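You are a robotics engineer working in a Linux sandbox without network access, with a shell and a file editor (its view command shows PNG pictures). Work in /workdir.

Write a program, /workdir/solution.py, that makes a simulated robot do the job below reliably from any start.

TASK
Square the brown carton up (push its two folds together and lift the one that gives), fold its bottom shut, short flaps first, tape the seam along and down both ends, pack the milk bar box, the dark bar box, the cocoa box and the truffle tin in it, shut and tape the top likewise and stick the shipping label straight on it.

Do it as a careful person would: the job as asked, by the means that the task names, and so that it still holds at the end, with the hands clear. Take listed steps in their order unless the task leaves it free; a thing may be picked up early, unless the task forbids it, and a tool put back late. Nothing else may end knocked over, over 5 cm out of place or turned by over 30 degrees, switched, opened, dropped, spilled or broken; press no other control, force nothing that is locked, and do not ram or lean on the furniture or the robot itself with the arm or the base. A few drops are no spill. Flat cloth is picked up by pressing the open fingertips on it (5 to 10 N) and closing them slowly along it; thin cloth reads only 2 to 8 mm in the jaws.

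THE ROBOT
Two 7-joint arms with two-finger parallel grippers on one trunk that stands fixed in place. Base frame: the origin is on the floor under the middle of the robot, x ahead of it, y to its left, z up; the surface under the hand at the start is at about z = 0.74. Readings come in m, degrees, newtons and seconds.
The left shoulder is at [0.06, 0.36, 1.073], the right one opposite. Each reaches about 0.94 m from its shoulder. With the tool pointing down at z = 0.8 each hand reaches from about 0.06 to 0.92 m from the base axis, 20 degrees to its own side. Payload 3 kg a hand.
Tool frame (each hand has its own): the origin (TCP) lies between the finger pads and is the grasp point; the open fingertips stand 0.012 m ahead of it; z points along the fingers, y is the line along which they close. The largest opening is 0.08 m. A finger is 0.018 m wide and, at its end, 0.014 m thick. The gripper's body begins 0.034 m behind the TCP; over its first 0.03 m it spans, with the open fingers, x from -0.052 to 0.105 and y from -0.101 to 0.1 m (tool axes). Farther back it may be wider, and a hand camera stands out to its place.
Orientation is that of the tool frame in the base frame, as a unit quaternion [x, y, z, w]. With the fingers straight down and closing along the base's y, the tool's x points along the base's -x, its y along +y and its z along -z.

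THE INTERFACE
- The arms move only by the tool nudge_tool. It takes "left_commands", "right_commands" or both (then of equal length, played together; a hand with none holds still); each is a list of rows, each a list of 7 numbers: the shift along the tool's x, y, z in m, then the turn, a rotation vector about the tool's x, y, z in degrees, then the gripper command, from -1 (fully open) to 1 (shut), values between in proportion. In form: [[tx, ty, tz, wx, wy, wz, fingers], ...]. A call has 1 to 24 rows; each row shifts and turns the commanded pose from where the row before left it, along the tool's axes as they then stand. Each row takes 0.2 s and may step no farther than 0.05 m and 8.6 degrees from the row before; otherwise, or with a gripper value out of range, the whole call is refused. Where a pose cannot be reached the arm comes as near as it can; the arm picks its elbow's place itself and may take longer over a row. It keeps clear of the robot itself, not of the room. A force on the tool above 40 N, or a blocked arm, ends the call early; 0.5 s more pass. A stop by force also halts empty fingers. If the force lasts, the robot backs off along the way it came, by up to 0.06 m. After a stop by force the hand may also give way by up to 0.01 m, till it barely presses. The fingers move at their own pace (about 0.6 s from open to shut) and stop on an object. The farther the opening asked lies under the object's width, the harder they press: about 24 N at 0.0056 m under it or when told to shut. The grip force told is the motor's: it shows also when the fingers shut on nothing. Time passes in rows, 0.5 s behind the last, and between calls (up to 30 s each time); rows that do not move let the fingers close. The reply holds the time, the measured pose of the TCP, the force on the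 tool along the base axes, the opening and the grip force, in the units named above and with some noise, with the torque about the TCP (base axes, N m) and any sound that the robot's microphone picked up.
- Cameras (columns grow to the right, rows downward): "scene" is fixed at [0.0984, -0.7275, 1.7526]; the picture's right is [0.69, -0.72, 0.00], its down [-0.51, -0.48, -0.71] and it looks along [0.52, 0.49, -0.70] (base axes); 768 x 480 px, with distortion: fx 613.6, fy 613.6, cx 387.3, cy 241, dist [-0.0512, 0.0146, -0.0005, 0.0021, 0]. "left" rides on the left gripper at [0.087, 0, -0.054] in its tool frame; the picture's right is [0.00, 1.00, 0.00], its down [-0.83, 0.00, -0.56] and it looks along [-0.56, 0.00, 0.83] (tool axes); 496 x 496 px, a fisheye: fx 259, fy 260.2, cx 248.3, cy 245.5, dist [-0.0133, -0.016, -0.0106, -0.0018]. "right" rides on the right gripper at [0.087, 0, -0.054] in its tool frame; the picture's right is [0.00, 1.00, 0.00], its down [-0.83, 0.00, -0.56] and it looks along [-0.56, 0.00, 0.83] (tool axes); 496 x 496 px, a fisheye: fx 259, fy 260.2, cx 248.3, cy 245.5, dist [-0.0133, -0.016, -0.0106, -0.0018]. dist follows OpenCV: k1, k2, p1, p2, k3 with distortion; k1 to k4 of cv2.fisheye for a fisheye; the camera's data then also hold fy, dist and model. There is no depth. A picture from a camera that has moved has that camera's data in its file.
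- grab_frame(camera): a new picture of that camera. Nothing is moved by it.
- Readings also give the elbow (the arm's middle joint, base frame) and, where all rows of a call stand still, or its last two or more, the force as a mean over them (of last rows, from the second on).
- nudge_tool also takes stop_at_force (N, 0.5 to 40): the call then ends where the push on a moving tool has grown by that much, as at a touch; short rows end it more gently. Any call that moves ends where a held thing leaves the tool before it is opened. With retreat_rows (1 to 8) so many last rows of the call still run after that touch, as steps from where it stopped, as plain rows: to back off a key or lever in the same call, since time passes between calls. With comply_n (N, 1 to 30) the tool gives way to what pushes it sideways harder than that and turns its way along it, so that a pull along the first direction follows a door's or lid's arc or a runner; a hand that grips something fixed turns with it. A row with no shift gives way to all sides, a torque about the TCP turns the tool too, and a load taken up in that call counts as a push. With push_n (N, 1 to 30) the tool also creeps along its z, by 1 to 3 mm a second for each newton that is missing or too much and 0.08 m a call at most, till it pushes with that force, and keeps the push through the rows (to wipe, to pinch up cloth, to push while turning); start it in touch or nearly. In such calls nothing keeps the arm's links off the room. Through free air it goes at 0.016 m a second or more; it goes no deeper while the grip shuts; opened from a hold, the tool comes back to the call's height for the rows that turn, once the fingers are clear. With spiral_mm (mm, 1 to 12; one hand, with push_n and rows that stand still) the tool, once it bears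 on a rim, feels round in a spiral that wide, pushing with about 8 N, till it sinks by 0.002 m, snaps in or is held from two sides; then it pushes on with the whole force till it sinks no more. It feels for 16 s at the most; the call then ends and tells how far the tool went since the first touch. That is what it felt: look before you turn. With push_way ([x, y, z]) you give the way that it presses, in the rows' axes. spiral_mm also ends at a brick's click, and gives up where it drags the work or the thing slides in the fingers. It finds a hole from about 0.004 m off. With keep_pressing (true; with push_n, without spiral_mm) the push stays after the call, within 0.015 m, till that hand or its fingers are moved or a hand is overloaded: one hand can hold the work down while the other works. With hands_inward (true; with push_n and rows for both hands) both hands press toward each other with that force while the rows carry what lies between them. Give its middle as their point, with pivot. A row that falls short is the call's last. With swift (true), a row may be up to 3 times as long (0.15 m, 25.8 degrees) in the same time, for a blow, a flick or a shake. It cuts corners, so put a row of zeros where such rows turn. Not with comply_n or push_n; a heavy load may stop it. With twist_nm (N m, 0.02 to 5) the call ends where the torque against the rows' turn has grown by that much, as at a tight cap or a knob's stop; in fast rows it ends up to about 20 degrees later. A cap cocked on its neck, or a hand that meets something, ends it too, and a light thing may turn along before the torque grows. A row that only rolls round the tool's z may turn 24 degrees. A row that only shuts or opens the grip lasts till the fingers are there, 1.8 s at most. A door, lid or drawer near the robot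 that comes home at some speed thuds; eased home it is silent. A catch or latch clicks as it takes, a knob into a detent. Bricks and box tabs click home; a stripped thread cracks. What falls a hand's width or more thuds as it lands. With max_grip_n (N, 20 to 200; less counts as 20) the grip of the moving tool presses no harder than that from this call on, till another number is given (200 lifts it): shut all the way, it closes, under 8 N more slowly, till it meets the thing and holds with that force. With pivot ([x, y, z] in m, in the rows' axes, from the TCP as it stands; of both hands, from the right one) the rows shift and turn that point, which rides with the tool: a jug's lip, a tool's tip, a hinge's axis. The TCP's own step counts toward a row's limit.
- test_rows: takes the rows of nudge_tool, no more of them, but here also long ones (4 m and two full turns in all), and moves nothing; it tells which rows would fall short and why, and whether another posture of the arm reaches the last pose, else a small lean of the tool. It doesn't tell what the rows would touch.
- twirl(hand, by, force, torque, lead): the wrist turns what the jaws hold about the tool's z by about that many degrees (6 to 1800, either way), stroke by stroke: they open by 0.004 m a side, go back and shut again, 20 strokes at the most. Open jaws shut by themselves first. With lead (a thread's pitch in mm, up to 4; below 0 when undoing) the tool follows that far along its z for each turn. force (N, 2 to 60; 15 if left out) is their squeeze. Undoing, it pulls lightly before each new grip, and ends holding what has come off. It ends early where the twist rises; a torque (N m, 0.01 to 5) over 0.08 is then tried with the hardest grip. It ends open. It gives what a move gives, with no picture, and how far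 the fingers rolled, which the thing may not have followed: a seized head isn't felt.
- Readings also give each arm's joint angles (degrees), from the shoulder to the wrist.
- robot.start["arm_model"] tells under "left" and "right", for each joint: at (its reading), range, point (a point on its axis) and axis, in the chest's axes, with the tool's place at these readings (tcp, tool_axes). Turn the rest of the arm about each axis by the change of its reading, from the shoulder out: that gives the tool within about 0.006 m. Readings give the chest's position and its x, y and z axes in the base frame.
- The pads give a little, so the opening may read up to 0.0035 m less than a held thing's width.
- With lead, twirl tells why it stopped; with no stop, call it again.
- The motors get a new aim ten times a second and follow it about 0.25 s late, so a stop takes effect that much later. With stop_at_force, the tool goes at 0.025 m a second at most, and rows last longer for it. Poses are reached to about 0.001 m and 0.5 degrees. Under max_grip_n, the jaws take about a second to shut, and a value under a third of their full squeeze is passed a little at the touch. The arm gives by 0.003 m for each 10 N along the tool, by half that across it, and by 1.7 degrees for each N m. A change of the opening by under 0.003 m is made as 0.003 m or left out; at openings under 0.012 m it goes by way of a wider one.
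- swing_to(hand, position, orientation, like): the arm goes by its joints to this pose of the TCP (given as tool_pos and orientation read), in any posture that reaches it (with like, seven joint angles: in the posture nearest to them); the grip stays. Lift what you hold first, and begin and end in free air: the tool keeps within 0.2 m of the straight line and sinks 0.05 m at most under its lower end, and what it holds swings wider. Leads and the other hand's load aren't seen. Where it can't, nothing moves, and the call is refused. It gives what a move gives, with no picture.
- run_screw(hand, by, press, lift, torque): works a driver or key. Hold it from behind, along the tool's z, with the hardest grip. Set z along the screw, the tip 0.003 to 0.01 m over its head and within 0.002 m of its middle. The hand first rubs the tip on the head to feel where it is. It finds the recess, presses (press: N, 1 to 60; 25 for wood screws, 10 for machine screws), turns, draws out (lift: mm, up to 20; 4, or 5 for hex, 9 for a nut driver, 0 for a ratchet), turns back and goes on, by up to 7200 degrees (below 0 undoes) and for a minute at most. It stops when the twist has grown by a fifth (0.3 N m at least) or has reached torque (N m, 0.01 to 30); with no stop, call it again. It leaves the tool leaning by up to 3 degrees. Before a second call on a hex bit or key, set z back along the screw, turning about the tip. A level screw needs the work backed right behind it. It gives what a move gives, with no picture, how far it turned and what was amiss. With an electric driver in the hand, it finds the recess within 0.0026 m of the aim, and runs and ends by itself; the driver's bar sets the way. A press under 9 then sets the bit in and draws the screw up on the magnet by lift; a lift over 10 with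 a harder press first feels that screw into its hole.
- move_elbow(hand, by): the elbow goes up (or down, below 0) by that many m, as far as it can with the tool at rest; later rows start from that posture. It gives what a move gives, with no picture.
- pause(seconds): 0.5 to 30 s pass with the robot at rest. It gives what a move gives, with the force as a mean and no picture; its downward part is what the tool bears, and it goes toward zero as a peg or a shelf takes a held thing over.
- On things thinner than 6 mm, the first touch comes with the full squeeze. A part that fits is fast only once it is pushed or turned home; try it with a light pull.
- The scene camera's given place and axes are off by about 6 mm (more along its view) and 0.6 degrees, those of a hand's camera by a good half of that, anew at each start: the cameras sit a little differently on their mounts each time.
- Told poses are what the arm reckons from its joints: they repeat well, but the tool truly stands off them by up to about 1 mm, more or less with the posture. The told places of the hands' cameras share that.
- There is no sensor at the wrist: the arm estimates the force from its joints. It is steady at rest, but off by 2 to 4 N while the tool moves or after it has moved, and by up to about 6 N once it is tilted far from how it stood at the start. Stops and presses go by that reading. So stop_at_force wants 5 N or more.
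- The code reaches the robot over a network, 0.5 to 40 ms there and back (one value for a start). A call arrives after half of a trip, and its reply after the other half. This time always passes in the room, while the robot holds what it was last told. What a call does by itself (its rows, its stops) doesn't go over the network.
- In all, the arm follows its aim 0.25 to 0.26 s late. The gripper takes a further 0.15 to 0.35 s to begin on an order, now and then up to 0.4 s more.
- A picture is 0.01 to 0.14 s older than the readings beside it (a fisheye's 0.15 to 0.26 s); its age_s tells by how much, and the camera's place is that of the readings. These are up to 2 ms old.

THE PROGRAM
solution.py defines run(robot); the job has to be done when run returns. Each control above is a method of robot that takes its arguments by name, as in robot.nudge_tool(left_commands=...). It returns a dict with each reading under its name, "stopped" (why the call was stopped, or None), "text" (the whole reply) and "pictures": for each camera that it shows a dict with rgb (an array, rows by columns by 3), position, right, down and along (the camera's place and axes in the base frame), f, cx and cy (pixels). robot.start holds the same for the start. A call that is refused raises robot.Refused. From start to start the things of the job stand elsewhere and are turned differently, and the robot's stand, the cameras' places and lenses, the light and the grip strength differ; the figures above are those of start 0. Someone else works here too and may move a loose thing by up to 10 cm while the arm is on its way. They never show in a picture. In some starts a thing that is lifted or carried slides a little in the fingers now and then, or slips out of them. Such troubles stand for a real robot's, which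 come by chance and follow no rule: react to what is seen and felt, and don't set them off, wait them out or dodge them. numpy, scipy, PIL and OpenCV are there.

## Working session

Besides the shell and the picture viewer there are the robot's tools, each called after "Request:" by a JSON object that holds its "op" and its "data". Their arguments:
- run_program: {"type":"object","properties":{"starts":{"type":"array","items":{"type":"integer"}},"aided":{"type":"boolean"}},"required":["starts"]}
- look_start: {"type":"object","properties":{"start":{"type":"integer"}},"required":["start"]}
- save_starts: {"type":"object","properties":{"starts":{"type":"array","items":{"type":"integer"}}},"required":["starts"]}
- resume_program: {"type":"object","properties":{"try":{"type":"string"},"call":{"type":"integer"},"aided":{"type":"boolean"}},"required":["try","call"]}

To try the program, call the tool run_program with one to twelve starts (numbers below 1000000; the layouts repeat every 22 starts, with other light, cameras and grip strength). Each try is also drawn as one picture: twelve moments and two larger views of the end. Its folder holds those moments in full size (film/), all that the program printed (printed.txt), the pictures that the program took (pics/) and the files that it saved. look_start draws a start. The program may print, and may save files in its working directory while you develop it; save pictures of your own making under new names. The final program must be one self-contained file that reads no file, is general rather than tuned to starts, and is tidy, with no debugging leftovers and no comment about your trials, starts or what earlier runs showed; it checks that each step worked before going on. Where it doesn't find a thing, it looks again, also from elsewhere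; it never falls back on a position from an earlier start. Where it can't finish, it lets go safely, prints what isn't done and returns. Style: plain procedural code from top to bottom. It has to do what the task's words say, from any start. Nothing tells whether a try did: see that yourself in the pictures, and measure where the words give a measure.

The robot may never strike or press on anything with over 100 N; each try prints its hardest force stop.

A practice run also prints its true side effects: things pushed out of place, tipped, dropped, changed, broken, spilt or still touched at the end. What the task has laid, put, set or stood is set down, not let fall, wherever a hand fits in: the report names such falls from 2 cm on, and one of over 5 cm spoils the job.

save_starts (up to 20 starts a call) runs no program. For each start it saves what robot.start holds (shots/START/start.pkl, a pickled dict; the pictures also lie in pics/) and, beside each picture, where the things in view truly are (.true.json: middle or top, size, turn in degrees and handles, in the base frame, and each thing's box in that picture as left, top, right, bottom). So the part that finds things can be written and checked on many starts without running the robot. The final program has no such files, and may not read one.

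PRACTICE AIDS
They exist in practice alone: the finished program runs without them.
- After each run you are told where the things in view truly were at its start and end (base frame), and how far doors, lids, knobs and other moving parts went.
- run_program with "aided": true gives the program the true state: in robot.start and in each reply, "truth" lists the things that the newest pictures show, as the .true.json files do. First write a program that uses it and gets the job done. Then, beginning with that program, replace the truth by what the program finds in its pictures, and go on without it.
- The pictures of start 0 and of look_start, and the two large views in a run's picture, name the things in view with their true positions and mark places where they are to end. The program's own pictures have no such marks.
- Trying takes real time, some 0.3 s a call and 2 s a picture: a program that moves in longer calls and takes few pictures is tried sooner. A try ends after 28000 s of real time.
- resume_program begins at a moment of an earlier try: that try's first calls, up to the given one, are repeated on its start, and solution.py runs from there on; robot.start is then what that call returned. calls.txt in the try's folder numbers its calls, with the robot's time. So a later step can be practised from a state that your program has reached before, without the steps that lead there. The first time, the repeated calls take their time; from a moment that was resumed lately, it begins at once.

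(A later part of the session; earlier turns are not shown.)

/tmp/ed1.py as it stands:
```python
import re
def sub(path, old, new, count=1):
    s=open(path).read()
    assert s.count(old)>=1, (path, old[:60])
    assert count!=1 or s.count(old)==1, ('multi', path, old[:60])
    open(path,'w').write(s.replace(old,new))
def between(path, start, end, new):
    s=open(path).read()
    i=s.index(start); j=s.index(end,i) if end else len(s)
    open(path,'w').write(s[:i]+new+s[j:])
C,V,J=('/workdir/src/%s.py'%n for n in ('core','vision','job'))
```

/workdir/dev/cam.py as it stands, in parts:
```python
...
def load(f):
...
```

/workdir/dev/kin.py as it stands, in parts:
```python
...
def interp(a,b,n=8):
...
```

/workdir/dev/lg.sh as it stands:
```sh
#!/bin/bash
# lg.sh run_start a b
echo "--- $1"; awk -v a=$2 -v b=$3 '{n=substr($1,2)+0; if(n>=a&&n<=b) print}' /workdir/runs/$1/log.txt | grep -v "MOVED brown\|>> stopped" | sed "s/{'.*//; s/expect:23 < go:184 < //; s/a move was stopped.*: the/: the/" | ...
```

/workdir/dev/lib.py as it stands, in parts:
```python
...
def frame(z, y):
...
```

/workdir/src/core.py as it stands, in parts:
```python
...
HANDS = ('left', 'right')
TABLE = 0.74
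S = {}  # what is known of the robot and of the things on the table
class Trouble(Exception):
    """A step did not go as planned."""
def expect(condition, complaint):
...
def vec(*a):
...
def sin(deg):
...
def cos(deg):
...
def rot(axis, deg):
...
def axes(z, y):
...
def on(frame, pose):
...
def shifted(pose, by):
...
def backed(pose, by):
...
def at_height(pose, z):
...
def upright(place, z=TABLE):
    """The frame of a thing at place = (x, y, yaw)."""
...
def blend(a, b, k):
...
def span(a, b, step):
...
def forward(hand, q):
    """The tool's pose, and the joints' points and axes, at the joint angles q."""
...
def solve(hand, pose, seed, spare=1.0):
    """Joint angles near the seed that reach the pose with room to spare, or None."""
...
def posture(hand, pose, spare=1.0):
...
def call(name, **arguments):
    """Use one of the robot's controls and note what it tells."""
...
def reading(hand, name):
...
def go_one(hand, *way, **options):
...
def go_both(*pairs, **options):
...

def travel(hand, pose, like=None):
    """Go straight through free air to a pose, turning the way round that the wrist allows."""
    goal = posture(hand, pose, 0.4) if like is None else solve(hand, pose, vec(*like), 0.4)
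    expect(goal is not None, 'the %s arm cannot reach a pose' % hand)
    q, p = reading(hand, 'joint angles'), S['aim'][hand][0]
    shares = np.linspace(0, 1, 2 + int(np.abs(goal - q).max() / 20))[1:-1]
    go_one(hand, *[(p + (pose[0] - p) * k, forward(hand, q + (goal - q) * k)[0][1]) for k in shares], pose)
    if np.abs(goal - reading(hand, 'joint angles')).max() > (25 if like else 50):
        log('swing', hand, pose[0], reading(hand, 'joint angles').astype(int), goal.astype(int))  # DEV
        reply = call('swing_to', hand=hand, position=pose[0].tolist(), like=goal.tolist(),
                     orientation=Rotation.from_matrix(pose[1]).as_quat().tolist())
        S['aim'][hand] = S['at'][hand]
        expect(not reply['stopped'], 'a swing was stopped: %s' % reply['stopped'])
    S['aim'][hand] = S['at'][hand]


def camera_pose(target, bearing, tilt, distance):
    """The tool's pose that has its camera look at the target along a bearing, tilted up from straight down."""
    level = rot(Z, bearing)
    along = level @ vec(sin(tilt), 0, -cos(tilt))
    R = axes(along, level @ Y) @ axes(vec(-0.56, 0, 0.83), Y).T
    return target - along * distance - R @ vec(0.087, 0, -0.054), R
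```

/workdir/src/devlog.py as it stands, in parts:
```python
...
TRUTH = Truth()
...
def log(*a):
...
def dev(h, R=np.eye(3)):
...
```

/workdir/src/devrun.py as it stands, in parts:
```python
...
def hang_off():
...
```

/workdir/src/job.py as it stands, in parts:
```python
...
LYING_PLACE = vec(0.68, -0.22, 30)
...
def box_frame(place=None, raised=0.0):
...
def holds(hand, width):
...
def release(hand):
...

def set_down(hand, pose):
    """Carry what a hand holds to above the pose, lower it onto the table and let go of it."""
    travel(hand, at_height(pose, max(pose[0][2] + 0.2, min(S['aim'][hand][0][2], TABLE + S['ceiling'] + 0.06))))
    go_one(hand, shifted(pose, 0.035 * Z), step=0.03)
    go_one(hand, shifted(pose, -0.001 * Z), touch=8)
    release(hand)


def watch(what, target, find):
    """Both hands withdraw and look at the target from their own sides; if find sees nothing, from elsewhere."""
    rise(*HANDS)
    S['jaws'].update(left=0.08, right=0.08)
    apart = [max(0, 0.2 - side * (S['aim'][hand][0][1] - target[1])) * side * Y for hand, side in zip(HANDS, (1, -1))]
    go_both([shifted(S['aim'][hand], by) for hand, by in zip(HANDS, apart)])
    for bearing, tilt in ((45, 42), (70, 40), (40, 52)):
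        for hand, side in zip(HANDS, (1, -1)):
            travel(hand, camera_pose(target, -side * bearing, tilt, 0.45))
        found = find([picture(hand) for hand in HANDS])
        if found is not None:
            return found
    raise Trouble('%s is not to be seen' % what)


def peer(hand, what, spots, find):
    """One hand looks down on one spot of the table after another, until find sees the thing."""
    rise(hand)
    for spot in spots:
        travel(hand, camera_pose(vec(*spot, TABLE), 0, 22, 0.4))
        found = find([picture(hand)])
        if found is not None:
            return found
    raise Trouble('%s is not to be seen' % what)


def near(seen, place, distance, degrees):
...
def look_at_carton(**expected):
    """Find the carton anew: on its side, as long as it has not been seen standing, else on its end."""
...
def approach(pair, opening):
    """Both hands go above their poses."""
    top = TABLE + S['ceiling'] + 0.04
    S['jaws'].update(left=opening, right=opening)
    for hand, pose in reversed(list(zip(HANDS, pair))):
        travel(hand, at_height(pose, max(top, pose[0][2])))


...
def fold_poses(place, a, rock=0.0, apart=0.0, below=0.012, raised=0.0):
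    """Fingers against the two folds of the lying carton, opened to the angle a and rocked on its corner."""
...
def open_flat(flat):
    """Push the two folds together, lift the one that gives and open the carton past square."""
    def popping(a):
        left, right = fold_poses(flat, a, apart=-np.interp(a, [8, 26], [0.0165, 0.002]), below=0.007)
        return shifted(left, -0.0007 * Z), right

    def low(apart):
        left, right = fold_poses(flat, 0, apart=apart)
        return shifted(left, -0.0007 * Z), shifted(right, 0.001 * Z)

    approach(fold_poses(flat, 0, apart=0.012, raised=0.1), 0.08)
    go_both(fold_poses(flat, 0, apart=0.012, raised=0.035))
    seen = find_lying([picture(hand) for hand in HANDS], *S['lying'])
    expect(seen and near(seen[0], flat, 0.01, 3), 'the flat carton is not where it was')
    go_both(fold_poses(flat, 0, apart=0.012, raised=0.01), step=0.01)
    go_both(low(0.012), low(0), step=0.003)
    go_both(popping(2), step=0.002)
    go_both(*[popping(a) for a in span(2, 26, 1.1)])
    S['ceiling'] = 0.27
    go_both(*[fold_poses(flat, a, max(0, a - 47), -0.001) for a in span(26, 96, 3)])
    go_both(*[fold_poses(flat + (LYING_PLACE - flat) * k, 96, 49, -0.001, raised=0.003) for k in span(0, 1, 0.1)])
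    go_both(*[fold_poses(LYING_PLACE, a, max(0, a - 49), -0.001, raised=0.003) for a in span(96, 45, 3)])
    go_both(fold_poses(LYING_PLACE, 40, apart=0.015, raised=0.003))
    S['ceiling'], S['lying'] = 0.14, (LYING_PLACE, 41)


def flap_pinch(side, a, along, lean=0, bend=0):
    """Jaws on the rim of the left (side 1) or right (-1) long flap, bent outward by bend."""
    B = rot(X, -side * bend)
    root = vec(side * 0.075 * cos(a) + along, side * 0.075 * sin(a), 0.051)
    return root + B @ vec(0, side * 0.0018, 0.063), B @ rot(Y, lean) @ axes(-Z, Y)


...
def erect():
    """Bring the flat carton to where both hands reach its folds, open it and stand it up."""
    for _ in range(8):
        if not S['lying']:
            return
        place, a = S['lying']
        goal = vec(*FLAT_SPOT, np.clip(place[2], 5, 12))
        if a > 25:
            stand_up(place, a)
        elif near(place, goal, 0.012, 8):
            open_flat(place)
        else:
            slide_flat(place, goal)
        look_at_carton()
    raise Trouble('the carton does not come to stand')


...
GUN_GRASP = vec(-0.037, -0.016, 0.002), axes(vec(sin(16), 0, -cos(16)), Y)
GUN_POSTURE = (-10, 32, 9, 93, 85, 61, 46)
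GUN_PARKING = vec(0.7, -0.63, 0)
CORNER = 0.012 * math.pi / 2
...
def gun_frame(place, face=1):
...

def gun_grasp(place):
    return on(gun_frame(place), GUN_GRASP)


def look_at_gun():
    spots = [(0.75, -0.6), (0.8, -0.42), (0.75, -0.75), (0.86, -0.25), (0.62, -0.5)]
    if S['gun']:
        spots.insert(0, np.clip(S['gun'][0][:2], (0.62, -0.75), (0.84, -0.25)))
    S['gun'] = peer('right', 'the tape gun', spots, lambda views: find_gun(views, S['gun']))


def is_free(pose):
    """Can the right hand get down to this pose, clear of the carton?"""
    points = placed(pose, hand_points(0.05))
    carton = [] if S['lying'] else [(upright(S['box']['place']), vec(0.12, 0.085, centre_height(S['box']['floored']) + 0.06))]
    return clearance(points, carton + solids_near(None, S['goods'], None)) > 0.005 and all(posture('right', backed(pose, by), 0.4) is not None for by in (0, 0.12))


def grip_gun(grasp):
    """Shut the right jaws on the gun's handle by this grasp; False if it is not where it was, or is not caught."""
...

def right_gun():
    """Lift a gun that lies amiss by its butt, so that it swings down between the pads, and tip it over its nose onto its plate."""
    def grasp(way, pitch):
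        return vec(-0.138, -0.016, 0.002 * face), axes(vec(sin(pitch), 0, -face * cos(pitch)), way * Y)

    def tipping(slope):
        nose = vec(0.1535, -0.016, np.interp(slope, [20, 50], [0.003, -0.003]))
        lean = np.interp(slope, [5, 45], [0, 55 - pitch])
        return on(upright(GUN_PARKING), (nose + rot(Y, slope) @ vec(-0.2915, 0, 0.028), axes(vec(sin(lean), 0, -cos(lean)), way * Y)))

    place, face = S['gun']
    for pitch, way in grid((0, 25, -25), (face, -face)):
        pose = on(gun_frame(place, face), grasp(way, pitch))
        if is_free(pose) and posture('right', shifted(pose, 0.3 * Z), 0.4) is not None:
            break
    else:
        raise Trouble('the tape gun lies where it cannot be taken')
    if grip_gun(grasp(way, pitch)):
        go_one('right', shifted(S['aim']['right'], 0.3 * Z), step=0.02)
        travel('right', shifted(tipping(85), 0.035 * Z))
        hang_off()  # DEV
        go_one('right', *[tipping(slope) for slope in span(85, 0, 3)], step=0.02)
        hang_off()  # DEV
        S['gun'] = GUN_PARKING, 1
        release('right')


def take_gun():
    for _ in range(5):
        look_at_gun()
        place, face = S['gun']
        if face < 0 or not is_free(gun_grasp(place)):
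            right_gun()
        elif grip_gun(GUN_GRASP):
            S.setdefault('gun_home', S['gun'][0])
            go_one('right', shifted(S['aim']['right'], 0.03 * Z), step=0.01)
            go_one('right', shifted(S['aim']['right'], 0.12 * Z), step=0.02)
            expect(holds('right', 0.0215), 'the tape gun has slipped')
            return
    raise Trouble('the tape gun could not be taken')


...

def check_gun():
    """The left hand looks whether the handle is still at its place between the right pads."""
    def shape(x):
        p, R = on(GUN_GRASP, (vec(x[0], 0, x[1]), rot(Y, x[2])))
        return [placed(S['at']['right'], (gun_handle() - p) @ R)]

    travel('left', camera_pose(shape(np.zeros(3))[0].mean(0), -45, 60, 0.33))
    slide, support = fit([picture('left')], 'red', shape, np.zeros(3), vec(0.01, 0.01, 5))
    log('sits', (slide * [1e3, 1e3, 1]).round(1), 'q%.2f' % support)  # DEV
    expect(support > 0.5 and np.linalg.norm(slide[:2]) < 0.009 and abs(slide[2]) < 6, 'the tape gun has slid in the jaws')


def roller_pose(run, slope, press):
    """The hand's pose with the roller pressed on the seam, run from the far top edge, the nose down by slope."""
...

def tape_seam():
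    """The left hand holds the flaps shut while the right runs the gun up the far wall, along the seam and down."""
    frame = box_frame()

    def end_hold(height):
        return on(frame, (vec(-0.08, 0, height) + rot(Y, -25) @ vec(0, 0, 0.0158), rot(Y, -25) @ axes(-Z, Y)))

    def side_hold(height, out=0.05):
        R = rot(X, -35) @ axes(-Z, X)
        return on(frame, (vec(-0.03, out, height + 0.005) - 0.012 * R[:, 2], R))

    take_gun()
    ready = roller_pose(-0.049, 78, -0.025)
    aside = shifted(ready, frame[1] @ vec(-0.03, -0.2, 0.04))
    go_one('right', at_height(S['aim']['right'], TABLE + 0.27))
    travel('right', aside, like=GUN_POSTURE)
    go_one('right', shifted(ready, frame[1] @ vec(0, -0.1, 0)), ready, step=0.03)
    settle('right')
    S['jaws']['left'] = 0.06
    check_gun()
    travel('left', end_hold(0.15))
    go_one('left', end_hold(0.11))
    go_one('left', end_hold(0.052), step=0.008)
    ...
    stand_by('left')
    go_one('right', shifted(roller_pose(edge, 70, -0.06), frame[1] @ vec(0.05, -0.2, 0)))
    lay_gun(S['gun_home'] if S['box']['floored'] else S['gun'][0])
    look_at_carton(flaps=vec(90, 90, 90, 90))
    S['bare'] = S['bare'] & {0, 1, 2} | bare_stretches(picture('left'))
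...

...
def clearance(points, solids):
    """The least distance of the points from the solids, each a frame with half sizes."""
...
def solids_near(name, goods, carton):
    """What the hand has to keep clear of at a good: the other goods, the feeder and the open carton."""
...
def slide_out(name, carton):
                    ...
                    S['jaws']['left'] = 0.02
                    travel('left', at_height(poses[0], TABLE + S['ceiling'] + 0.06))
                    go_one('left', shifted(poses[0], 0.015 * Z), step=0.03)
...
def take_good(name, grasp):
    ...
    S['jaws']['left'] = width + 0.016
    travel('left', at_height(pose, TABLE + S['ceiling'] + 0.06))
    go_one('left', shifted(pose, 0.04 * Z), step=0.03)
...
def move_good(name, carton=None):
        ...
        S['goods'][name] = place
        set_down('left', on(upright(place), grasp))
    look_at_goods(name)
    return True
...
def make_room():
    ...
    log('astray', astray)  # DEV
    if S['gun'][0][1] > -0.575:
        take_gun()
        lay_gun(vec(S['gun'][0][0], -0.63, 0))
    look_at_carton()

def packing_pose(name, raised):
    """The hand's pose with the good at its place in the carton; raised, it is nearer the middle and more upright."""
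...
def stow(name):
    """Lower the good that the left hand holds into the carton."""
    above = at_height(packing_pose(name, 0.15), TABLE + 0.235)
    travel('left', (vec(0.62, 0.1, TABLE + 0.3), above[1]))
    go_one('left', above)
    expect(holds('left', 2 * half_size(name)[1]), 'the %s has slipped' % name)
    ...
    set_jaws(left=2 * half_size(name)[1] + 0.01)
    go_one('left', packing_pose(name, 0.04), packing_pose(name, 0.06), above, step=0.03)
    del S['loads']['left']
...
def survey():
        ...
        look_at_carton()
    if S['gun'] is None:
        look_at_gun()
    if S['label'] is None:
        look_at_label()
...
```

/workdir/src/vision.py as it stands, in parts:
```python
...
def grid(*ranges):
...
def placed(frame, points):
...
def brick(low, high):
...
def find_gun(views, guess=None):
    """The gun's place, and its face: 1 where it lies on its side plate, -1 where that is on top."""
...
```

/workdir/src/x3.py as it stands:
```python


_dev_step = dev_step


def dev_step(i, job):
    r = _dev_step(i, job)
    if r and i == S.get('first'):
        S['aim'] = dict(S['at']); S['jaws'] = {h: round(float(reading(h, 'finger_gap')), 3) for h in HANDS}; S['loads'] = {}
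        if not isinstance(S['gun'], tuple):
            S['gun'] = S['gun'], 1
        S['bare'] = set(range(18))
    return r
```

View /workdir/pics/m.png

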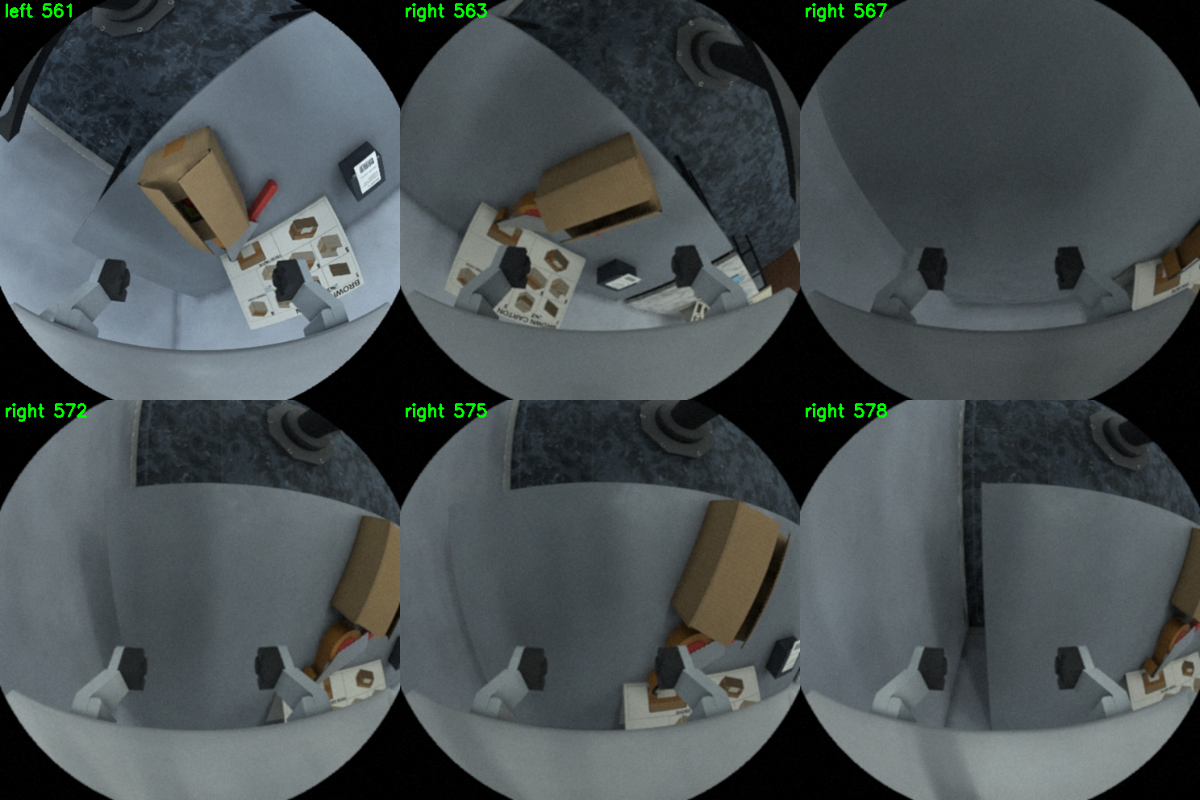

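```bash
cd /workdir; cat > /tmp/e3.py <<'E'
exec(open('/tmp/ed1.py').read())
between(C,"def travel(hand, pose, like=None):","def camera_pose(",'''def route(hand, pose, like=None):
    """Poses on a straight way to this one that turn the way round that the wrist allows, and the joint angles at its end."""
    goal = posture(hand, pose, 0.4) if like is None else solve(hand, pose, vec(*like), 0.4)
    expect(goal is not None, 'the %s arm cannot reach a pose' % hand)
    q, p = reading(hand, 'joint angles'), S['aim'][hand][0]
    shares = np.linspace(0, 1, 2 + int(np.abs(goal - q).max() / 20))[1:-1]
    return [(p + (pose[0] - p) * k, forward(hand, q + (goal - q) * k)[0][1]) for k in shares] + [pose], goal


def travel(hand, pose, like=None):
    """Go through free air to a pose, and there into the posture planned for it."""
    way, goal = route(hand, pose, like)
    go_one(hand, *way)
    if np.abs(goal - reading(hand, 'joint angles')).max() > (25 if like else 50):
        log('swing', hand, pose[0], reading(hand, 'joint angles').astype(int), goal.astype(int))  # DEV
        reply = call('swing_to', hand=hand, position=pose[0].tolist(), like=goal.tolist(),
                     orientation=Rotation.from_matrix(pose[1]).as_quat().tolist())
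        S['aim'][hand] = S['at'][hand]
        expect(not reply['stopped'], 'a swing was stopped: %s' % reply['stopped'])
    S['aim'][hand] = S['at'][hand]


''')
between(J,"def set_down(hand, pose):","def watch(",'''def set_down(hand, pose):
    """Lower what a hand holds onto the table at this pose and let go of it."""
    go_one(hand, shifted(pose, 0.03 * Z), step=0.03)
    go_one(hand, shifted(pose, -0.001 * Z), touch=8)
    release(hand)


def above(pose):
    return at_height(pose, max(TABLE + S['ceiling'] + 0.06, pose[0][2]))


''')
sub(J,"        travel(hand, camera_pose(vec(*spot, TABLE), 0, 22, 0.4))\n","""        bearing, tilt = (0, 22) if spot[0] < 0.86 else (180, -12)
        travel(hand, camera_pose(vec(*spot, TABLE), bearing, tilt, 0.4))
""")
between(J,"    go_both(fold_poses(flat, 0, apart=0.012, raised=0.01), step=0.01)\n","def flap_pinch(",'''    go_both(fold_poses(flat, 0, apart=0.012, raised=0.01), step=0.01)
    S['ceiling'] = 0.27
    try:
        go_both(low(0.012), low(0), step=0.003)
        go_both(popping(2), step=0.002)
        go_both(*[popping(a) for a in span(2, 26, 1.1)])
        go_both(*[fold_poses(flat, a, max(0, a - 47), -0.001) for a in span(26, 96, 3)])
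        go_both(*[fold_poses(flat + (LYING_PLACE - flat) * np.clip((90 - a) / 36, 0, 1), a, max(0, a - 49), -0.001, raised=0.003)
                  for a in span(96, 45, 2)])
    except Trouble:
        go_both([shifted(S['aim'][hand], side * 0.05 * Y) for hand, side in zip(HANDS, (1, -1))], step=0.01)
        raise
    go_both(fold_poses(LYING_PLACE, 40, apart=0.015, raised=0.003))
    S['ceiling'], S['lying'] = 0.14, (LYING_PLACE, 41)


''')
between(J,"def look_at_gun():","def is_free(",'''def look_at_gun():
    spots = [(0.75, -0.6), (0.8, -0.42), (0.75, -0.75), (0.62, -0.5), (0.9, -0.25), (0.92, -0.45), (0.88, -0.65)]
    if S['gun']:
        spots.insert(0, np.clip(S['gun'][0][:2], (0.62, -0.7), (0.88, -0.22)))
    S['gun'] = peer('right', 'the tape gun', spots, lambda views: find_gun(views, S['gun']))


''')
sub(J,"""    return clearance(points, carton + solids_near(None, S['goods'], None)) > 0.005 and all(posture('right', backed(pose, by), 0.4) is not None for by in (0, 0.12))
""","""    return (clearance(points, carton + solids_near(None, S['goods'], None)) > 0.005
            and all(posture('right', backed(pose, by), 0.4) is not None for by in (0, 0.12)))
""")
between(J,"def right_gun():","def check_gun():",'''def pull_gun():
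    """Drag a gun that the jaws cannot get at, under the fingertips, to the open part of the table."""
    def press(spot):
        R = rot(Z, yaw) @ rot(Y, pitch) @ axes(-Z, Y)
        return vec(*spot, TABLE + 0.057 + 0.009 * sin(pitch)) - 0.012 * R[:, 2], R

    start = placed(gun_frame(*S['gun']), vec(0.035, -0.003, 0))[:2]
    for pitch, yaw in grid((0, 20, 40, 52, 62), (180, 90, 0)):
        if is_free(press(start)):
            break
    else:
        raise Trouble('the tape gun lies where it cannot be taken')
    log('pull', start, pitch, yaw)  # DEV
    S['jaws']['right'] = 0.004
    travel('right', above(backed(press(start), 0.06)))
    go_one('right', shifted(press(start), 0.012 * Z), step=0.03)
    if not go_one('right', shifted(press(start), -0.012 * Z), touch=6):
        height = S['at']['right'][0][2] - 0.007
        way = (start, (min(start[0], 0.84), min(start[1], -0.56)), (0.77, -0.6))
        go_one('right', *[at_height(press(spot), height) for spot in way], step=0.01)
        log('pulled', dev('right'))  # DEV
        S['gun'] = S['gun'][0] + np.r_[way[-1] - start, 0], S['gun'][1]


def right_gun():
    """Lift a gun that lies amiss by its butt, so that it swings down between the pads, and tip it over its nose onto its plate.

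    False if the hand cannot get at the butt."""
    def grasp(way, pitch):
        return vec(-0.138, -0.016, 0.002 * face), axes(vec(sin(pitch), 0, -face * cos(pitch)), way * Y)

    def tipping(slope):
        nose = vec(0.1535, -0.016, np.interp(slope, [20, 50], [0.003, -0.003]))
        lean = np.interp(slope, [5, 45], [0, 55 - pitch])
        return on(upright(GUN_PARKING), (nose + rot(Y, slope) @ vec(-0.2915, 0, 0.028), axes(vec(sin(lean), 0, -cos(lean)), way * Y)))

    place, face = S['gun']
    for pitch, way in grid((0, 25, -25), (face, -face)):
        pose = on(gun_frame(place, face), grasp(way, pitch))
        if is_free(pose) and posture('right', shifted(pose, 0.3 * Z), 0.4) is not None:
            break
    else:
        return False
    if grip_gun(grasp(way, pitch)):
        go_one('right', shifted(S['aim']['right'], 0.3 * Z), step=0.02)
        travel('right', shifted(tipping(85), 0.035 * Z))
        hang_off()  # DEV
        go_one('right', *[tipping(slope) for slope in span(85, 0, 3)], step=0.02)
        hang_off()  # DEV
        S['gun'] = GUN_PARKING, 1
        release('right')
    return True


def take_gun():
    for _ in range(7):
        look_at_gun()
        place, face = S['gun']
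        apart = S['lying'] or place[1] < -0.52
        if apart and face > 0 and is_free(gun_grasp(place)):
            if grip_gun(GUN_GRASP):
                go_one('right', shifted(S['aim']['right'], 0.03 * Z), step=0.01)
                expect(holds('right', 0.0215), 'the tape gun has slipped')
                return
        elif not (apart and right_gun()):
            pull_gun()
    raise Trouble('the tape gun could not be taken')


def carry_gun(pose, like=None):
    """Bring the gun over or under a pose of the hand, keeping it low over the table."""
    hull = (brick((-0.153, -0.063, -0.029), (0.153, 0.063, 0.029)) - GUN_GRASP[0]) @ GUN_GRASP[1]
    way = [S['aim']['right']] + route('right', pose, like)[0]
    way = [blend(a, b, k) for a, b in zip(way, way[1:]) for k in (0.5, 1)]
    go_one('right', *[at_height(pose, TABLE + 0.03 - (hull @ pose[1][2]).min()) for pose in way], step=0.03)


def lay_gun(place):
    carry_gun(gun_grasp(place))
    set_down('right', gun_grasp(place))
    S['gun'] = place, 1
    look_at_gun()
    expect(S['gun'][1] > 0 and near(S['gun'][0], place, 0.03, 20), 'the tape gun does not lie where it should')


''')
sub(J,'''def tape_seam():
    """The left''','''def run_tape():
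    """The left''')
sub(J,"""    take_gun()
    ready = roller_pose""","    ready = roller_pose")
sub(J,"""    go_one('right', at_height(S['aim']['right'], TABLE + 0.27))
""","    carry_gun(aside, GUN_POSTURE)\n")
between(J,"    go_one('right', shifted(roller_pose(edge, 70, -0.06)","    look_at_carton(flaps=vec(90, 90, 90, 90))",'''    go_one('right', shifted(roller_pose(edge, 70, -0.06), frame[1] @ vec(0.05, -0.2, 0)), shifted(aside, -0.06 * Y))


def tape_seam():
    take_gun()
    if S['bare']:
        run_tape()
    lay_gun(S['gun_home'] if S['box']['floored'] else gun_parking())
''')
sub(J,"def gun_grasp(place):",'''def gun_parking():
    """Where the gun is out of the way of the work: its own place, if that is far enough to the right."""
    home = S['gun_home']
    return home if home[1] < -0.575 else vec(home[0], -0.63, 0)


def gun_grasp(place):''')
sub(J,"""    if S['gun'][0][1] > -0.575:
        take_gun()
        lay_gun(vec(S['gun'][0][0], -0.63, 0))
""","""    if not near(S['gun'][0], gun_parking(), 0.01, 5):
        take_gun()
        lay_gun(gun_parking())
""")
sub(J,"""    if S['gun'] is None:
        look_at_gun()
""","""    look_at_gun()
    S['gun_home'] = S['gun'][0]
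""")
sub(J,"GUN_PARKING = vec(0.7, -0.63, 0)","RIGHTING_PLACE = vec(0.7, -0.63, 0)")
sub(J,"GUN_PARKING","RIGHTING_PLACE",2)
sub(J,"travel('left', at_height(poses[0], TABLE + S['ceiling'] + 0.06))","travel('left', above(poses[0]))")
sub(J,"travel('left', at_height(pose, TABLE + S['ceiling'] + 0.06))","travel('left', above(pose))")
sub(J,"        set_down('left', on(upright(place), grasp))\n","""        travel('left', above(on(upright(place), grasp)))
        set_down('left', on(upright(place), grasp))
""")
sub(J,"""    above = at_height(packing_pose(name, 0.15), TABLE + 0.235)
    travel('left', (vec(0.62, 0.1, TABLE + 0.3), above[1]))
    go_one('left', above)""","""    over = at_height(packing_pose(name, 0.15), TABLE + 0.235)
    travel('left', (vec(0.62, 0.1, TABLE + 0.3), over[1]))
    go_one('left', over)""")
sub(J,"packing_pose(name, 0.06), above, step=0.03)","packing_pose(name, 0.06), over, step=0.03)")
sub(J,"""            set_down(hand, pose)
    S['loads'] = {}""","""            travel(hand, above(pose))
            set_down(hand, pose)
    S['loads'] = {}""")
sub(J,"""    top = TABLE + S['ceiling'] + 0.04
    S['jaws'].update(left=opening, right=opening)""","""    top = TABLE + S['ceiling'] + 0.04
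    S['jaws'].update(left=opening, right=opening)""")
E
cp -r src /tmp/src_bak1; python3 /tmp/e3.py; cat src/dry.py; cat src/devlog.py; python3 src/mk.py vision; python3 src/dry.py 12 | tail -40
```

```text
"""kinematic dry run of solution.py"""
import sys,pickle,os,numpy as np,runpy,time
sys.path.insert(0,'/workdir/dev')
import kin,lay
from scipy.spatial.transform import Rotation as Rot
os.makedirs('/tmp/dry',exist_ok=True); os.chdir('/tmp/dry')
G={}; exec(compile(open('/workdir/solution.py').read(),'solution.py','exec'),G)
s=int(sys.argv[1]); st=pickle.load(open('/workdir/shots/%d/start.pkl'%s,'rb')); T=lay.truth(s)
T.setdefault('red tape gun',dict(name='red tape gun',centre=[0.78,-0.6,0.769],yaw=0))
T.setdefault('brown carton',dict(name='brown carton',centre=[0.72,-0.2,0.769],yaw=-90))
class R:
    class Refused(Exception): pass
    def __init__(s):
        s.q={h:np.array(st[h+'_joint angles']) for h in('left','right')}; s.p={h:(np.array(st[h+'_tool_pos']),Rot.from_quat(st[h+'_orientation']).as_matrix()) for h in s.q}
        s.g={h:0.08 for h in s.q}; s.t=0; s.start=dict(s.rep(),**{k:st[k] for k in('arm_model','chest position')},truth=list(T.values())); s.n=0
    def rep(s,text='heard: rip snap'):
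        r=dict(stopped=None,text='heard: rip',time_s=s.t)
        for h in s.q: r.update({h+'_tool_pos':s.p[h][0].tolist(),h+'_orientation':Rot.from_matrix(s.p[h][1]).as_quat().tolist(),h+'_force':[0,0,0],h+'_wrist_torque':[0,0,0],h+'_finger_gap':s.g[h],h+'_finger_force':0,h+'_joint angles':s.q[h].tolist()})
        return r
    def nudge_tool(s,**k):
        for h in s.q:
            for r in k.get(h+'_commands',[]):
                assert np.linalg.norm(r[:3])<=0.05 and np.linalg.norm(r[3:6])<=8.6
                p,Q=s.p[h]; s.p[h]=(p+Q@r[:3],Q@Rot.from_rotvec(np.radians(r[3:6])).as_matrix()); s.t+=0.2
                q,e=kin.ik(h,*s.p[h],s.q[h],it=30,margin=1); 
                if e>0.002: 
                    f=sys._getframe(1); n=[]
                    while f and len(n)<6: n.append('%s:%d'%(f.f_code.co_name,f.f_lineno)); f=f.f_back
                    n=[x for x in n if x.split(':')[0] not in('call','go','go_one','go_both')][:2]
                    if (h,n)!=getattr(s,'lastw',0): print('   !! short',h,'%.3f'%e,n,np.round(s.p[h][0],3),np.round(q).astype(int).tolist())
                    s.lastw=(h,n)
                s.q[h]=q; g=(1-r[6])*0.04
                if g==0 and getattr(s,'shut',{}).get(h): g=s.g[h]
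                s.shut=dict(getattr(s,'shut',{}),**{h:r[6]==1})
                if g==0:
                    names=[];f=sys._getframe(1)
                    while f: names.append(f.f_code.co_name); loc=f.f_locals if f.f_code.co_name=='take_good' else None; g=loc['width'] if loc else g; f=f.f_back
                    g=g or (0.022 if 'take_gun' in names else 0.0032)
                s.g[h]=g
        return dict(s.rep(),stopped='as was asked') if k.get('stop_at_force')==6 else s.rep()
    def swing_to(s,hand,position,orientation,like): s.q[hand]=np.array(like); return s.rep()
    def pause(s,seconds): return s.rep()
    def grab_frame(s,camera): return dict(stopped=None,text='',pictures={camera:None})
def fl(v,p,a):
    if p is None:
        t=T['brown carton']; return np.array([*t['centre'][:2],t['yaw']+90]),2
    return None if G['S']['ceiling']==0.26 else (p,a)
tp=lambda n,d=0:np.array([*T[n]['centre'][:2],T[n]['yaw']+d])
G.update(find_lying=fl,find_box=lambda v,g:g,picture=lambda h:None,calibrate=lambda *a:None,gun_sits=lambda v:True,fit=lambda v,t,s,p,k:(p,1),share_inside=lambda *a:1,find_stuck_label=lambda v,g:g,gun_off=lambda:0,held_off=lambda n:0,
  find_good=lambda v,n,g=None: tp(n) if g is None else g, find_gun=lambda v,g=None: (tp('red tape gun'),1) if g is None else g,bare_stretches=lambda v:set(),hang_off=lambda:0, find_label=lambda v,g=None:tp('shipping label',90))
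G['S']['support']=1
G['find_edges']=lambda v:EDG.get(s,(0.54,0.36))
EDG={8:(0.53,0.27),14:(0.53,0.33),2:(0.588,0.42)}
G['log']=lambda *a: print(*a) if a[0] in('move','slide','astray','TROUBLE','LIMIT') or len(sys.argv)>2 else None
t=time.time(); G['run'](R()); print('cpu %.1f'%(time.time()-t))

np.set_printoptions(precision=3, suppress=True, linewidth=170)


class Truth(dict):
    def __missing__(self, key):
        return dict(centre=[0, 0, 0], yaw=0, tilt=0, foot_top_z=0, now=0)


TRUTH = Truth()


def log_reply(r):
    for t in r.get('truth', []) or []:
        old = TRUTH.get(t['name'])
        if old and t['name'] in GOODS + ('red tape gun', 'brown carton', 'label feeder') and not S['loads'] and np.linalg.norm(vec(*t['centre']) - old['centre']) > 0.012 and abs(t['centre'][2] - old['centre'][2]) < 0.003:
            log('MOVED', t['name'], old['centre'], old.get('yaw'), t['centre'], t.get('yaw'))
        TRUTH[t['name']] = dict(t, t=S['reply']['time_s'])
    S['calls'] = S.get('calls', 0) + 1
    for l in r['text'].split('\n'):
        if 'out of reach' in l or l.startswith('stopped') or ('heard' in l and 'rip' not in l):
            if 'as was asked' not in l: log('>>', l[:170])
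    for h in HANDS:
        if h + '_joint angles' in r and 'model' in S:
            q = np.array(r[h + '_joint angles']); rg = S['model'][h]['range']
            m = np.minimum(q - rg[:, 0], rg[:, 1] - q)
            key = (h, int(np.argmin(m)), S.get('phase'))
            if m.min() < 6 and key not in S.setdefault('warned', set()):
                S['warned'].add(key); log('LIMIT', h, np.round(q).astype(int).tolist())


def log(*a):
    with open('log.txt', 'a') as fh:
        print('#%d' % (S['calls'] - 1), *a, file=fh)


def tflaps():
    t = S['reply']['time_s']
    sh = lambda n: ''.join('K' if w == 'back' else w[0].upper() for w in n.split()[2:4])
    return ' '.join('%s=%.0f' % (sh(n), v['now']) for n, v in sorted(TRUTH.items()) if 'now' in v and t - v['t'] < 3 and 'KW' != sh(n) != 'RW')


def dev(h, R=np.eye(3)):
    p, Q = S['aim'][h]
    return 'dp%s dr%s F%s g%.1f/%.0f' % (np.round(R.T @ (S['at'][h][0] - p) * 1000, 1), np.round(R.T @ Q @ turn_between(Q, S['at'][h][1]), 1), np.round(R.T @ reading(h, 'force')).astype(int), reading(h, 'finger_gap') * 1e3, reading(h, 'finger_force'))
astray []
LIMIT right [-5, -14, 29, 170, 145, 73, -66]
LIMIT left [-30, 39, 43, 97, -13, 24, -208]
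The carton is packed, taped and labelled.
cpu 2.4
```

```bash
cd /workdir; cat > /tmp/e4.py <<'E'
exec(open('/tmp/ed1.py').read())
sub('/workdir/src/x3.py',"        S['bare'] = set(range(18))","        S['bare'] = set(range(18)); S.setdefault('gun_home', S['gun'][0])")
sub(J,"""        place, a = S['lying']
        goal""","""        place, a = S['lying']
        S['ceiling'] = max(0.08, 0.04 + 0.15 * sin(a))
        goal""")
E
python3 /tmp/e4.py; python3 src/mk.py vision 7 074_start16 6 x3.py
```

```text
resume 074_start16 call 164
```

Request:
{"op": "resume_program", "data": {"try": "074_start16", "call": 179, "aided": true}}

```text
start 16: the program ran to its end; ended at 736 s after 239 calls; force stops 0; side effects: none; picture: runs/076_start16/film.png
truly, at the start (base frame, m): brown carton middle [0.667, -0.185, 0.742], turned -88.0 degrees; milk bar box middle [0.634, 0.059, 0.758], turned 135.0 degrees; brown carton inside top [0.623, -0.187, 0.818], turned -88.0 degrees; dark bar box middle [0.764, 0.0, 0.758], turned -165.0 degrees; cocoa box middle [0.858, 0.211, 0.758], turned -155.0 degrees; truffle tin middle [0.712, 0.261, 0.758], turned 69.0 degrees; shipping label middle [0.904, 0.036, 0.815], turned -104.0 degrees; chocolate fence middle [0.67, 0.78, 0.762], turned -90.0 degrees; chocolate fence middle [0.62, 0.87, 0.762], turned -90.0 degrees; upper tree half middle [0.72, 0.78, 0.794], turned -90.0 degrees; small slotted board middle [0.67, 0.83, 0.746], turned -90.0 degrees; chocolate fence middle [0.67, 0.87, 0.762], turned -90.0 degrees; brown carton left bottom flap middle [0.581, -0.153, 0.748], turned to 0.0 degrees (shut 90.0, open 0.0); brown carton front bottom flap middle [0.579, -0.189, 0.742], turned to 0.0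 degrees (shut 90.0, open 0.0); lower tree half middle [0.72, 0.87, 0.787], turned -90.0 degrees; brown carton back bottom flap middle [0.585, -0.338, 0.751], turned to 0.0 degrees (shut 90.0, open 0.0)
truly, at the end (base frame, m): brown carton middle [0.657, -0.275, 0.866], turned -18.0 degrees; milk bar box middle [0.634, 0.059, 0.758], turned 135.0 degrees; brown carton inside top [0.68, -0.202, 0.911], turned -18.0 degrees; dark bar box middle [0.767, 0.062, 0.758], turned 165.0 degrees; cocoa box middle [0.858, 0.211, 0.758], turned -155.0 degrees; truffle tin middle [0.712, 0.261, 0.758], turned 69.0 degrees; shipping label middle [0.904, 0.036, 0.815], turned -104.0 degrees; red tape gun middle [0.805, -0.599, 0.769], turned -172.0 degrees; brown carton left bottom flap middle [0.612, -0.182, 0.914], turned to 88.6 degrees (shut 90.0, open 0.0); brown carton back bottom flap middle [0.7, -0.158, 0.943], turned to 48.1 degrees (shut 90.0, open 0.0); brown carton left wall middle [0.576, -0.169, 0.866], turned to 87.7 degrees (shut 90.0, open 0.0); brown carton front bottom flap middle [0.665, -0.248, 0.943], turned to 47.5 degrees (shut 90.0, open 0.0); brown carton back wall middle [0.709, -0.131, 0.866], turned to 92.3 degrees (shut 90.0, open 0.0); brown carton right bottom flap middle [0.754, -0.224, 0.914], turned to 88.6 degrees (shut 90.0, open 0.0); brown carton left top flap middle [0.576, -0.169, 0.782], turned to -0.1 degrees (shut 90.0, open 0.0); brown carton right wall middle [0.79, -0.237, 0.866], turned to 87.7 degrees (shut 90.0, open 0.0)
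truly, parts that move: brown carton left bottom flap turns from 90 (shut) to 0 (open) degrees: 0 at the start, 0 to 122.3 on the way, 88.6 at the end; brown carton front bottom flap turns from 90 (shut) to 0 (open) degrees: 0 at the start, -61.4 to 87.3 on the way, 47.5 at the end; brown carton back bottom flap turns from 90 (shut) to 0 (open) degrees: 0 at the start, -61.4 to 83.9 on the way, 48.1 at the end; brown carton left wall turns from 90 (shut) to 0 (open) degrees: 2 at the start, 2 to 135 on the way, 87.7 at the end; brown carton right bottom flap turns from 90 (shut) to 0 (open) degrees: -0 at the start, -0 to 129.3 on the way, 88.6 at the end; brown carton back wall turns from 90 (shut) to 0 (open) degrees: 178 at the start, 45 to 178 on the way, 92.3 at the end; brown carton right wall turns from 90 (shut) to 0 (open) degrees: 2 at the start, 2 to 135 on the way, 87.7 at the end; brown carton right top flap turns from 90 (shut) to 0 (open) degrees: -0 at the start, -0 to 0.5 on the way, 0.5 at the end
tape_seam: a move was stopped: stopped in row 7 (right hand): the held thing left the tool; the commanded pose is now the measured one
tape_seam: a move was stopped: stopped in row 3 (right hand): the held thing left the tool; the commanded pose is now the measured one
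tape_seam: the tape gun could not be taken
tape_seam: the tape gun could not be taken
Stopped, since the tape gun could not be taken. Not done: taping the bottom, turning the carton over, opening its top, packing the milk bar box, packing the dark bar box, packing the cocoa box, packing the truffle tin, folding the short top flaps, sliding the carton back, folding the long top flaps, taping the top, sticking the label on.
```

```bash
cd /workdir; dev/lg.sh 076_start16 0 9999 | head -70
```

```text
--- 076_start16
#164 === step 6 taping the bottom t=301
#164 MOVED red tape gun [0.783, -0.597, 0.769] 21.0 [0.929, -0.432, 0.767] -99.0
#168 gun NOT SEEN q0.62
#171 gun (0.928 -0.430 -99) e(-1.2 1.6 -0.3) q0.67 face -1
#171 pull [ 0.925 -0.465] 40 180
#175 MOVED red tape gun [0.929, -0.432, 0.768] -99.0 [0.776, -0.56, 0.769] -101.0
#176 pulled dp[1.3 3.5 5.4] dr[-0.  -0.4 -0.3] F[ 6  4 10] g4.0/0
#181 gun (0.777 -0.558 -101) e(0.1 1.4 -0.2) q0.86 face -1
#185 gun hover [-0.1 -3.6  0.3] q0.91
#187 gun grip dp[0.5 1.8 0. ] dr[0.3 0.1 0.2] F[1 1 0] g22.0/21
#191 hang [ 0.859 -0.645  1.064] dir [ 0.401  0.19  -0.896] tilt 66 yaw 1.0 handle-tcp 47.4 age 0 dp[0. 0. 0.] dr[0. 0. 0.] F[ 4  3 -4] g22.0/21
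#194 hang [ 0.561 -0.647  0.771] dir [ 0.984  0.18  -0.011] tilt 1 yaw 0.0 handle-tcp 52.5 age 0 dp[-0.5 -0.8  0.2] dr[-0.2 -0.2  0. ] F[ 0  1 -2] g22.0/21
#201 gun (0.705 -0.629 -0) e(-2.2 -0.4 -0.1) q0.97 face 1
#205 gun hover [ 3.  -1.1 -0.2] q0.98
#207 gun grip dp[ 0.8  0.  -0.7] dr[0.  0.  0.3] F[1 2 0] g22.0/21
#209 TROUBLE go_one:194 < carry_gun:1181 < run_tape:1241 < tape_seam:1293 < attempt:1738 : the held thing left the tool; the commanded pose is now the measured one
#209 dp[ 0.1 -0.1 -0.1] dr[0. 0. 0.] F[ 0 -1  1] g80.0/0 [ 5  9 38 98 -6 66  0] dp[0. 0. 0.] dr[0. 0. 0.] F[2 0 0] g0.0/16 [-46  37  26 102   0  41  13]
#210 KB=48 KT=2 FB=48 FT=-1 LB=89 LT=-0 LW=88 RB=89 RT=0 
#220 box (0.680 -0.204 -18) e(-2.8 -0.9 0.4) q0.93 a88 [84 77 47 48] true a88 [89, 89, 48, 48]
#224 gun (0.691 -0.599 -25) e(-2.3 -0.2 0.7) q0.92 face 1
#228 gun hover [ 2.7 -1.6 -0.3] q0.97
#230 gun grip dp[-1.1 -0.3  0.1] dr[-0.   0.1  0. ] F[2 1 3] g22.0/21
#233 TROUBLE go_one:194 < travel:226 < run_tape:1242 < tape_seam:1293 < attempt:1738 : the held thing left the tool; the commanded pose is now the measured one
#233 dp[ 0.4 -0.2  0. ] dr[-0.1  0.1 -0. ] F[-1  0  3] g80.0/0 [ 5  9 38 97 -6 66  0] dp[0. 0. 0.] dr[0. 0. 0.] F[ 4  4 -2] g0.0/16 [-59  32  46  98  57  67  52]
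#234 KB=48 FB=48 FT=-1 LB=89 LW=88 RB=89 RT=0 
#244 box (0.680 -0.204 -17) e(-3.0 -1.2 0.5) q0.87 a87 [84 77 47 48] true a88 [89, 89, 48, 48]
#248 gun NOT SEEN q0.62
#251 gun NOT SEEN q0.62
#254 gun (0.790 -0.381 -171) e(-0.2 0.8 0.5) q0.92 face 1
#254 pull [ 0.755 -0.383] 0 90
#255 swing right [ 0.755 -0.383  1.06 ] [-43  40  58  80 -34  77 -74] [ -1  27   0  82   0  70 -91]
#258 MOVED red tape gun [0.79, -0.382, 0.769] -172.0 [0.807, -0.596, 0.769] -172.0
#259 pulled dp[1.4 1.8 7. ] dr[-0.1 -0.2  0. ] F[1 5 9] g4.0/0
#263 gun (0.806 -0.595 -171) e(0.4 0.7 1.1) q0.78 face 1
#263 pull [ 0.771 -0.598] 0 180
#268 pulled dp[1.7 1.3 6.8] dr[-0.  -0.5  0.2] F[ 0  6 10] g3.2/0
#273 gun (0.806 -0.597 -171) e(0.3 0.7 1.0) q0.83 face 1
#273 pull [ 0.771 -0.6  ] 0 180
#278 pulled dp[1.6 0.8 6.9] dr[ 0.1 -0.2  0.1] F[3 5 9] g3.6/0
#283 gun (0.806 -0.597 -171) e(0.0 0.6 1.0) q0.81 face 1
#283 pull [ 0.771 -0.6  ] 0 180
#288 pulled dp[1.6 0.2 6.9] dr[-0.3 -0.3 -0.1] F[ 4  3 10] g3.6/0
#293 gun (0.806 -0.598 -171) e(0.7 1.4 0.9) q0.87 face 1
#293 pull [ 0.771 -0.6  ] 0 180
#298 pulled dp[1.5 0.9 7. ] dr[-0.1 -0.3  0. ] F[ 0  4 11] g3.2/0
#303 gun (0.805 -0.598 -171) e(-0.1 0.5 0.9) q0.86 face 1
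#303 pull [ 0.77  -0.601] 0 180
#308 pulled dp[ 0.9 -1.5  7. ] dr[-0.2 -0.3 -0.3] F[2 0 9] g4.4/1
#313 gun (0.805 -0.598 -171) e(-0.0 1.0 0.8) q0.79 face 1
#313 pull [ 0.77 -0.6 ] 0 180
#318 pulled dp[ 0.2 -0.9  6.9] dr[-0.  -0.2  0.2] F[-1  0 12] g4.0/0
#318 TROUBLE take_gun:1173 < tape_seam:1291 < attempt:1738 the tape gun could not be taken
#318 dp[-0.1  0.3  0. ] dr[-0.1  0.  -0. ] F[-1 -2  1] g80.0/0 [ 6  9 37 97 -6 66  0] dp[ 0.2 -0.9  6.9] dr[-0.  -0.2  0.2] F[-1  0 12] g4.0/0 [ -28   56   14   71  -14   53 -192]
#319 KB=48 FB=48 FT=-1 LB=89 LW=88 RB=89 RT=0 
#330 box (0.680 -0.204 -17) e(-3.1 -0.9 0.5) q0.94 a88 [84 77 47 48] true a88 [89, 89, 48, 48]
#334 gun (0.806 -0.598 -171) e(-0.0 0.9 0.6) q0.94 face 1
#334 pull [ 0.771 -0.6  ] 0 180
#339 pulled dp[ 1.6 -1.1  6.9] dr[-0.3 -0.3  0.1] F[ 3  0 10] g4.8/1
#344 gun (0.806 -0.598 -171) e(0.5 1.2 0.5) q0.84 face 1
#344 pull [ 0.77 -0.6 ] 0 180
#349 pulled dp[ 1.  -0.3  7. ] dr[-0.2 -0.1 -0.1] F[-2  2 12] g4.4/0
#354 gun (0.806 -0.598 -171) e(0.3 1.1 0.5) q0.80 face 1
#354 pull [ 0.771 -0.6  ] 0 180
#359 pulled dp[ 1.9 -0.6  6.9] dr[-0.3 -0.2 -0.1] F[ 3  1 12] g4.4/0
#364 gun (0.808 -0.599 -172) e(0.0 1.5 0.4) q0.74 face 1
#364 pull [ 0.773 -0.601] 0 180
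#369 pulled dp[ 2.4 -1.2  6.9] dr[-0.2 -0.1  0.2] F[4 0 8] g4.8/1
#374 gun (0.808 -0.598 -172) e(0.2 0.9 0.5) q0.76 face 1
#374 pull [ 0.773 -0.6  ] 0 180
```

```bash
cd /workdir; cat > src/x5.py <<'E'


def tape_seam():
    S['jaws']['right'] = 0
    S['loads']['right'] = S['aim']['right']
    frame = box_frame()
    def off(tag):
        call('grab_frame', camera='scene')
        t = TRUTH['red tape gun']; p, R = on(S['at']['right'], (-GUN_GRASP[1].T @ GUN_GRASP[0], GUN_GRASP[1].T))
        log(tag, 't%.1f' % S['reply']['time_s'], 'age %.0f' % (S['reply']['time_s'] - t['t']), (R.T @ (t['centre'] - p) * 1e3).round(1), (R.T @ (t['handles'][0] - p) * 1e3 + (94, 16, 0)).round(1), 'up', R[2].round(2), dev('right'))
    off('start')
    go_one('right', shifted(S['aim']['right'], 0.03 * Z), step=0.01)
    off('lift')
    ready = roller_pose(-0.049, 78, -0.025)
    aside = shifted(ready, frame[1] @ vec(-0.03, -0.2, 0.04))
    hull = (brick((-0.153, -0.063, -0.029), (0.153, 0.063, 0.029)) - GUN_GRASP[0]) @ GUN_GRASP[1]
    way = [S['aim']['right']] + route('right', aside, GUN_POSTURE)[0]
    way = [blend(a, b, k) for a, b in zip(way, way[1:]) for k in (0.5, 1)]
    try:
        for pose in way:
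            go_one('right', at_height(pose, TABLE + 0.03 - (hull @ pose[1][2]).min()), step=0.03)
            off('way')
    except Trouble as t:
        log(t); off('lost')
E
python3 - <<'E'
import pickle,glob
f='/workdir/runs/076_start16/state06.pkl'; print(pickle.load(open(f,'rb'))[1]['S']['box'])
E
python3 src/mk.py vision 7 076_start16 6 x3.py x5.py; sed -n 205,212p runs/076_start16/calls.txt | cut -c1-200
```

```text
{'place': array([  0.67960263,  -0.20592257, -17.74674688]), 'a': np.float64(87.72480791621065), 'floored': False, 'flaps': array([82.45395419, 77.18013163, 47.17369759, 47.55170401])}
resume 076_start16 call 164
205 359.7 s nudge_tool
206 359.7 s grab_frame
207 365.0 s nudge_tool
208 366.9 s nudge_tool
209 366.9 s grab_frame
210 368.6 s nudge_tool
211 369.8 s nudge_tool
212 371.1 s nudge_tool
```

```bash
cd /workdir; sed -n 217,227p runs/076_start16/calls.txt | cut -c1-200
```

```text
217 380.6 s nudge_tool
218 382.4 s nudge_tool
219 383.4 s pause
220 383.4 s grab_frame
221 385.9 s nudge_tool
222 387.6 s nudge_tool
223 388.7 s nudge_tool
224 390.5 s nudge_tool
225 390.5 s grab_frame
226 391.6 s nudge_tool
227 392.8 s nudge_tool
```

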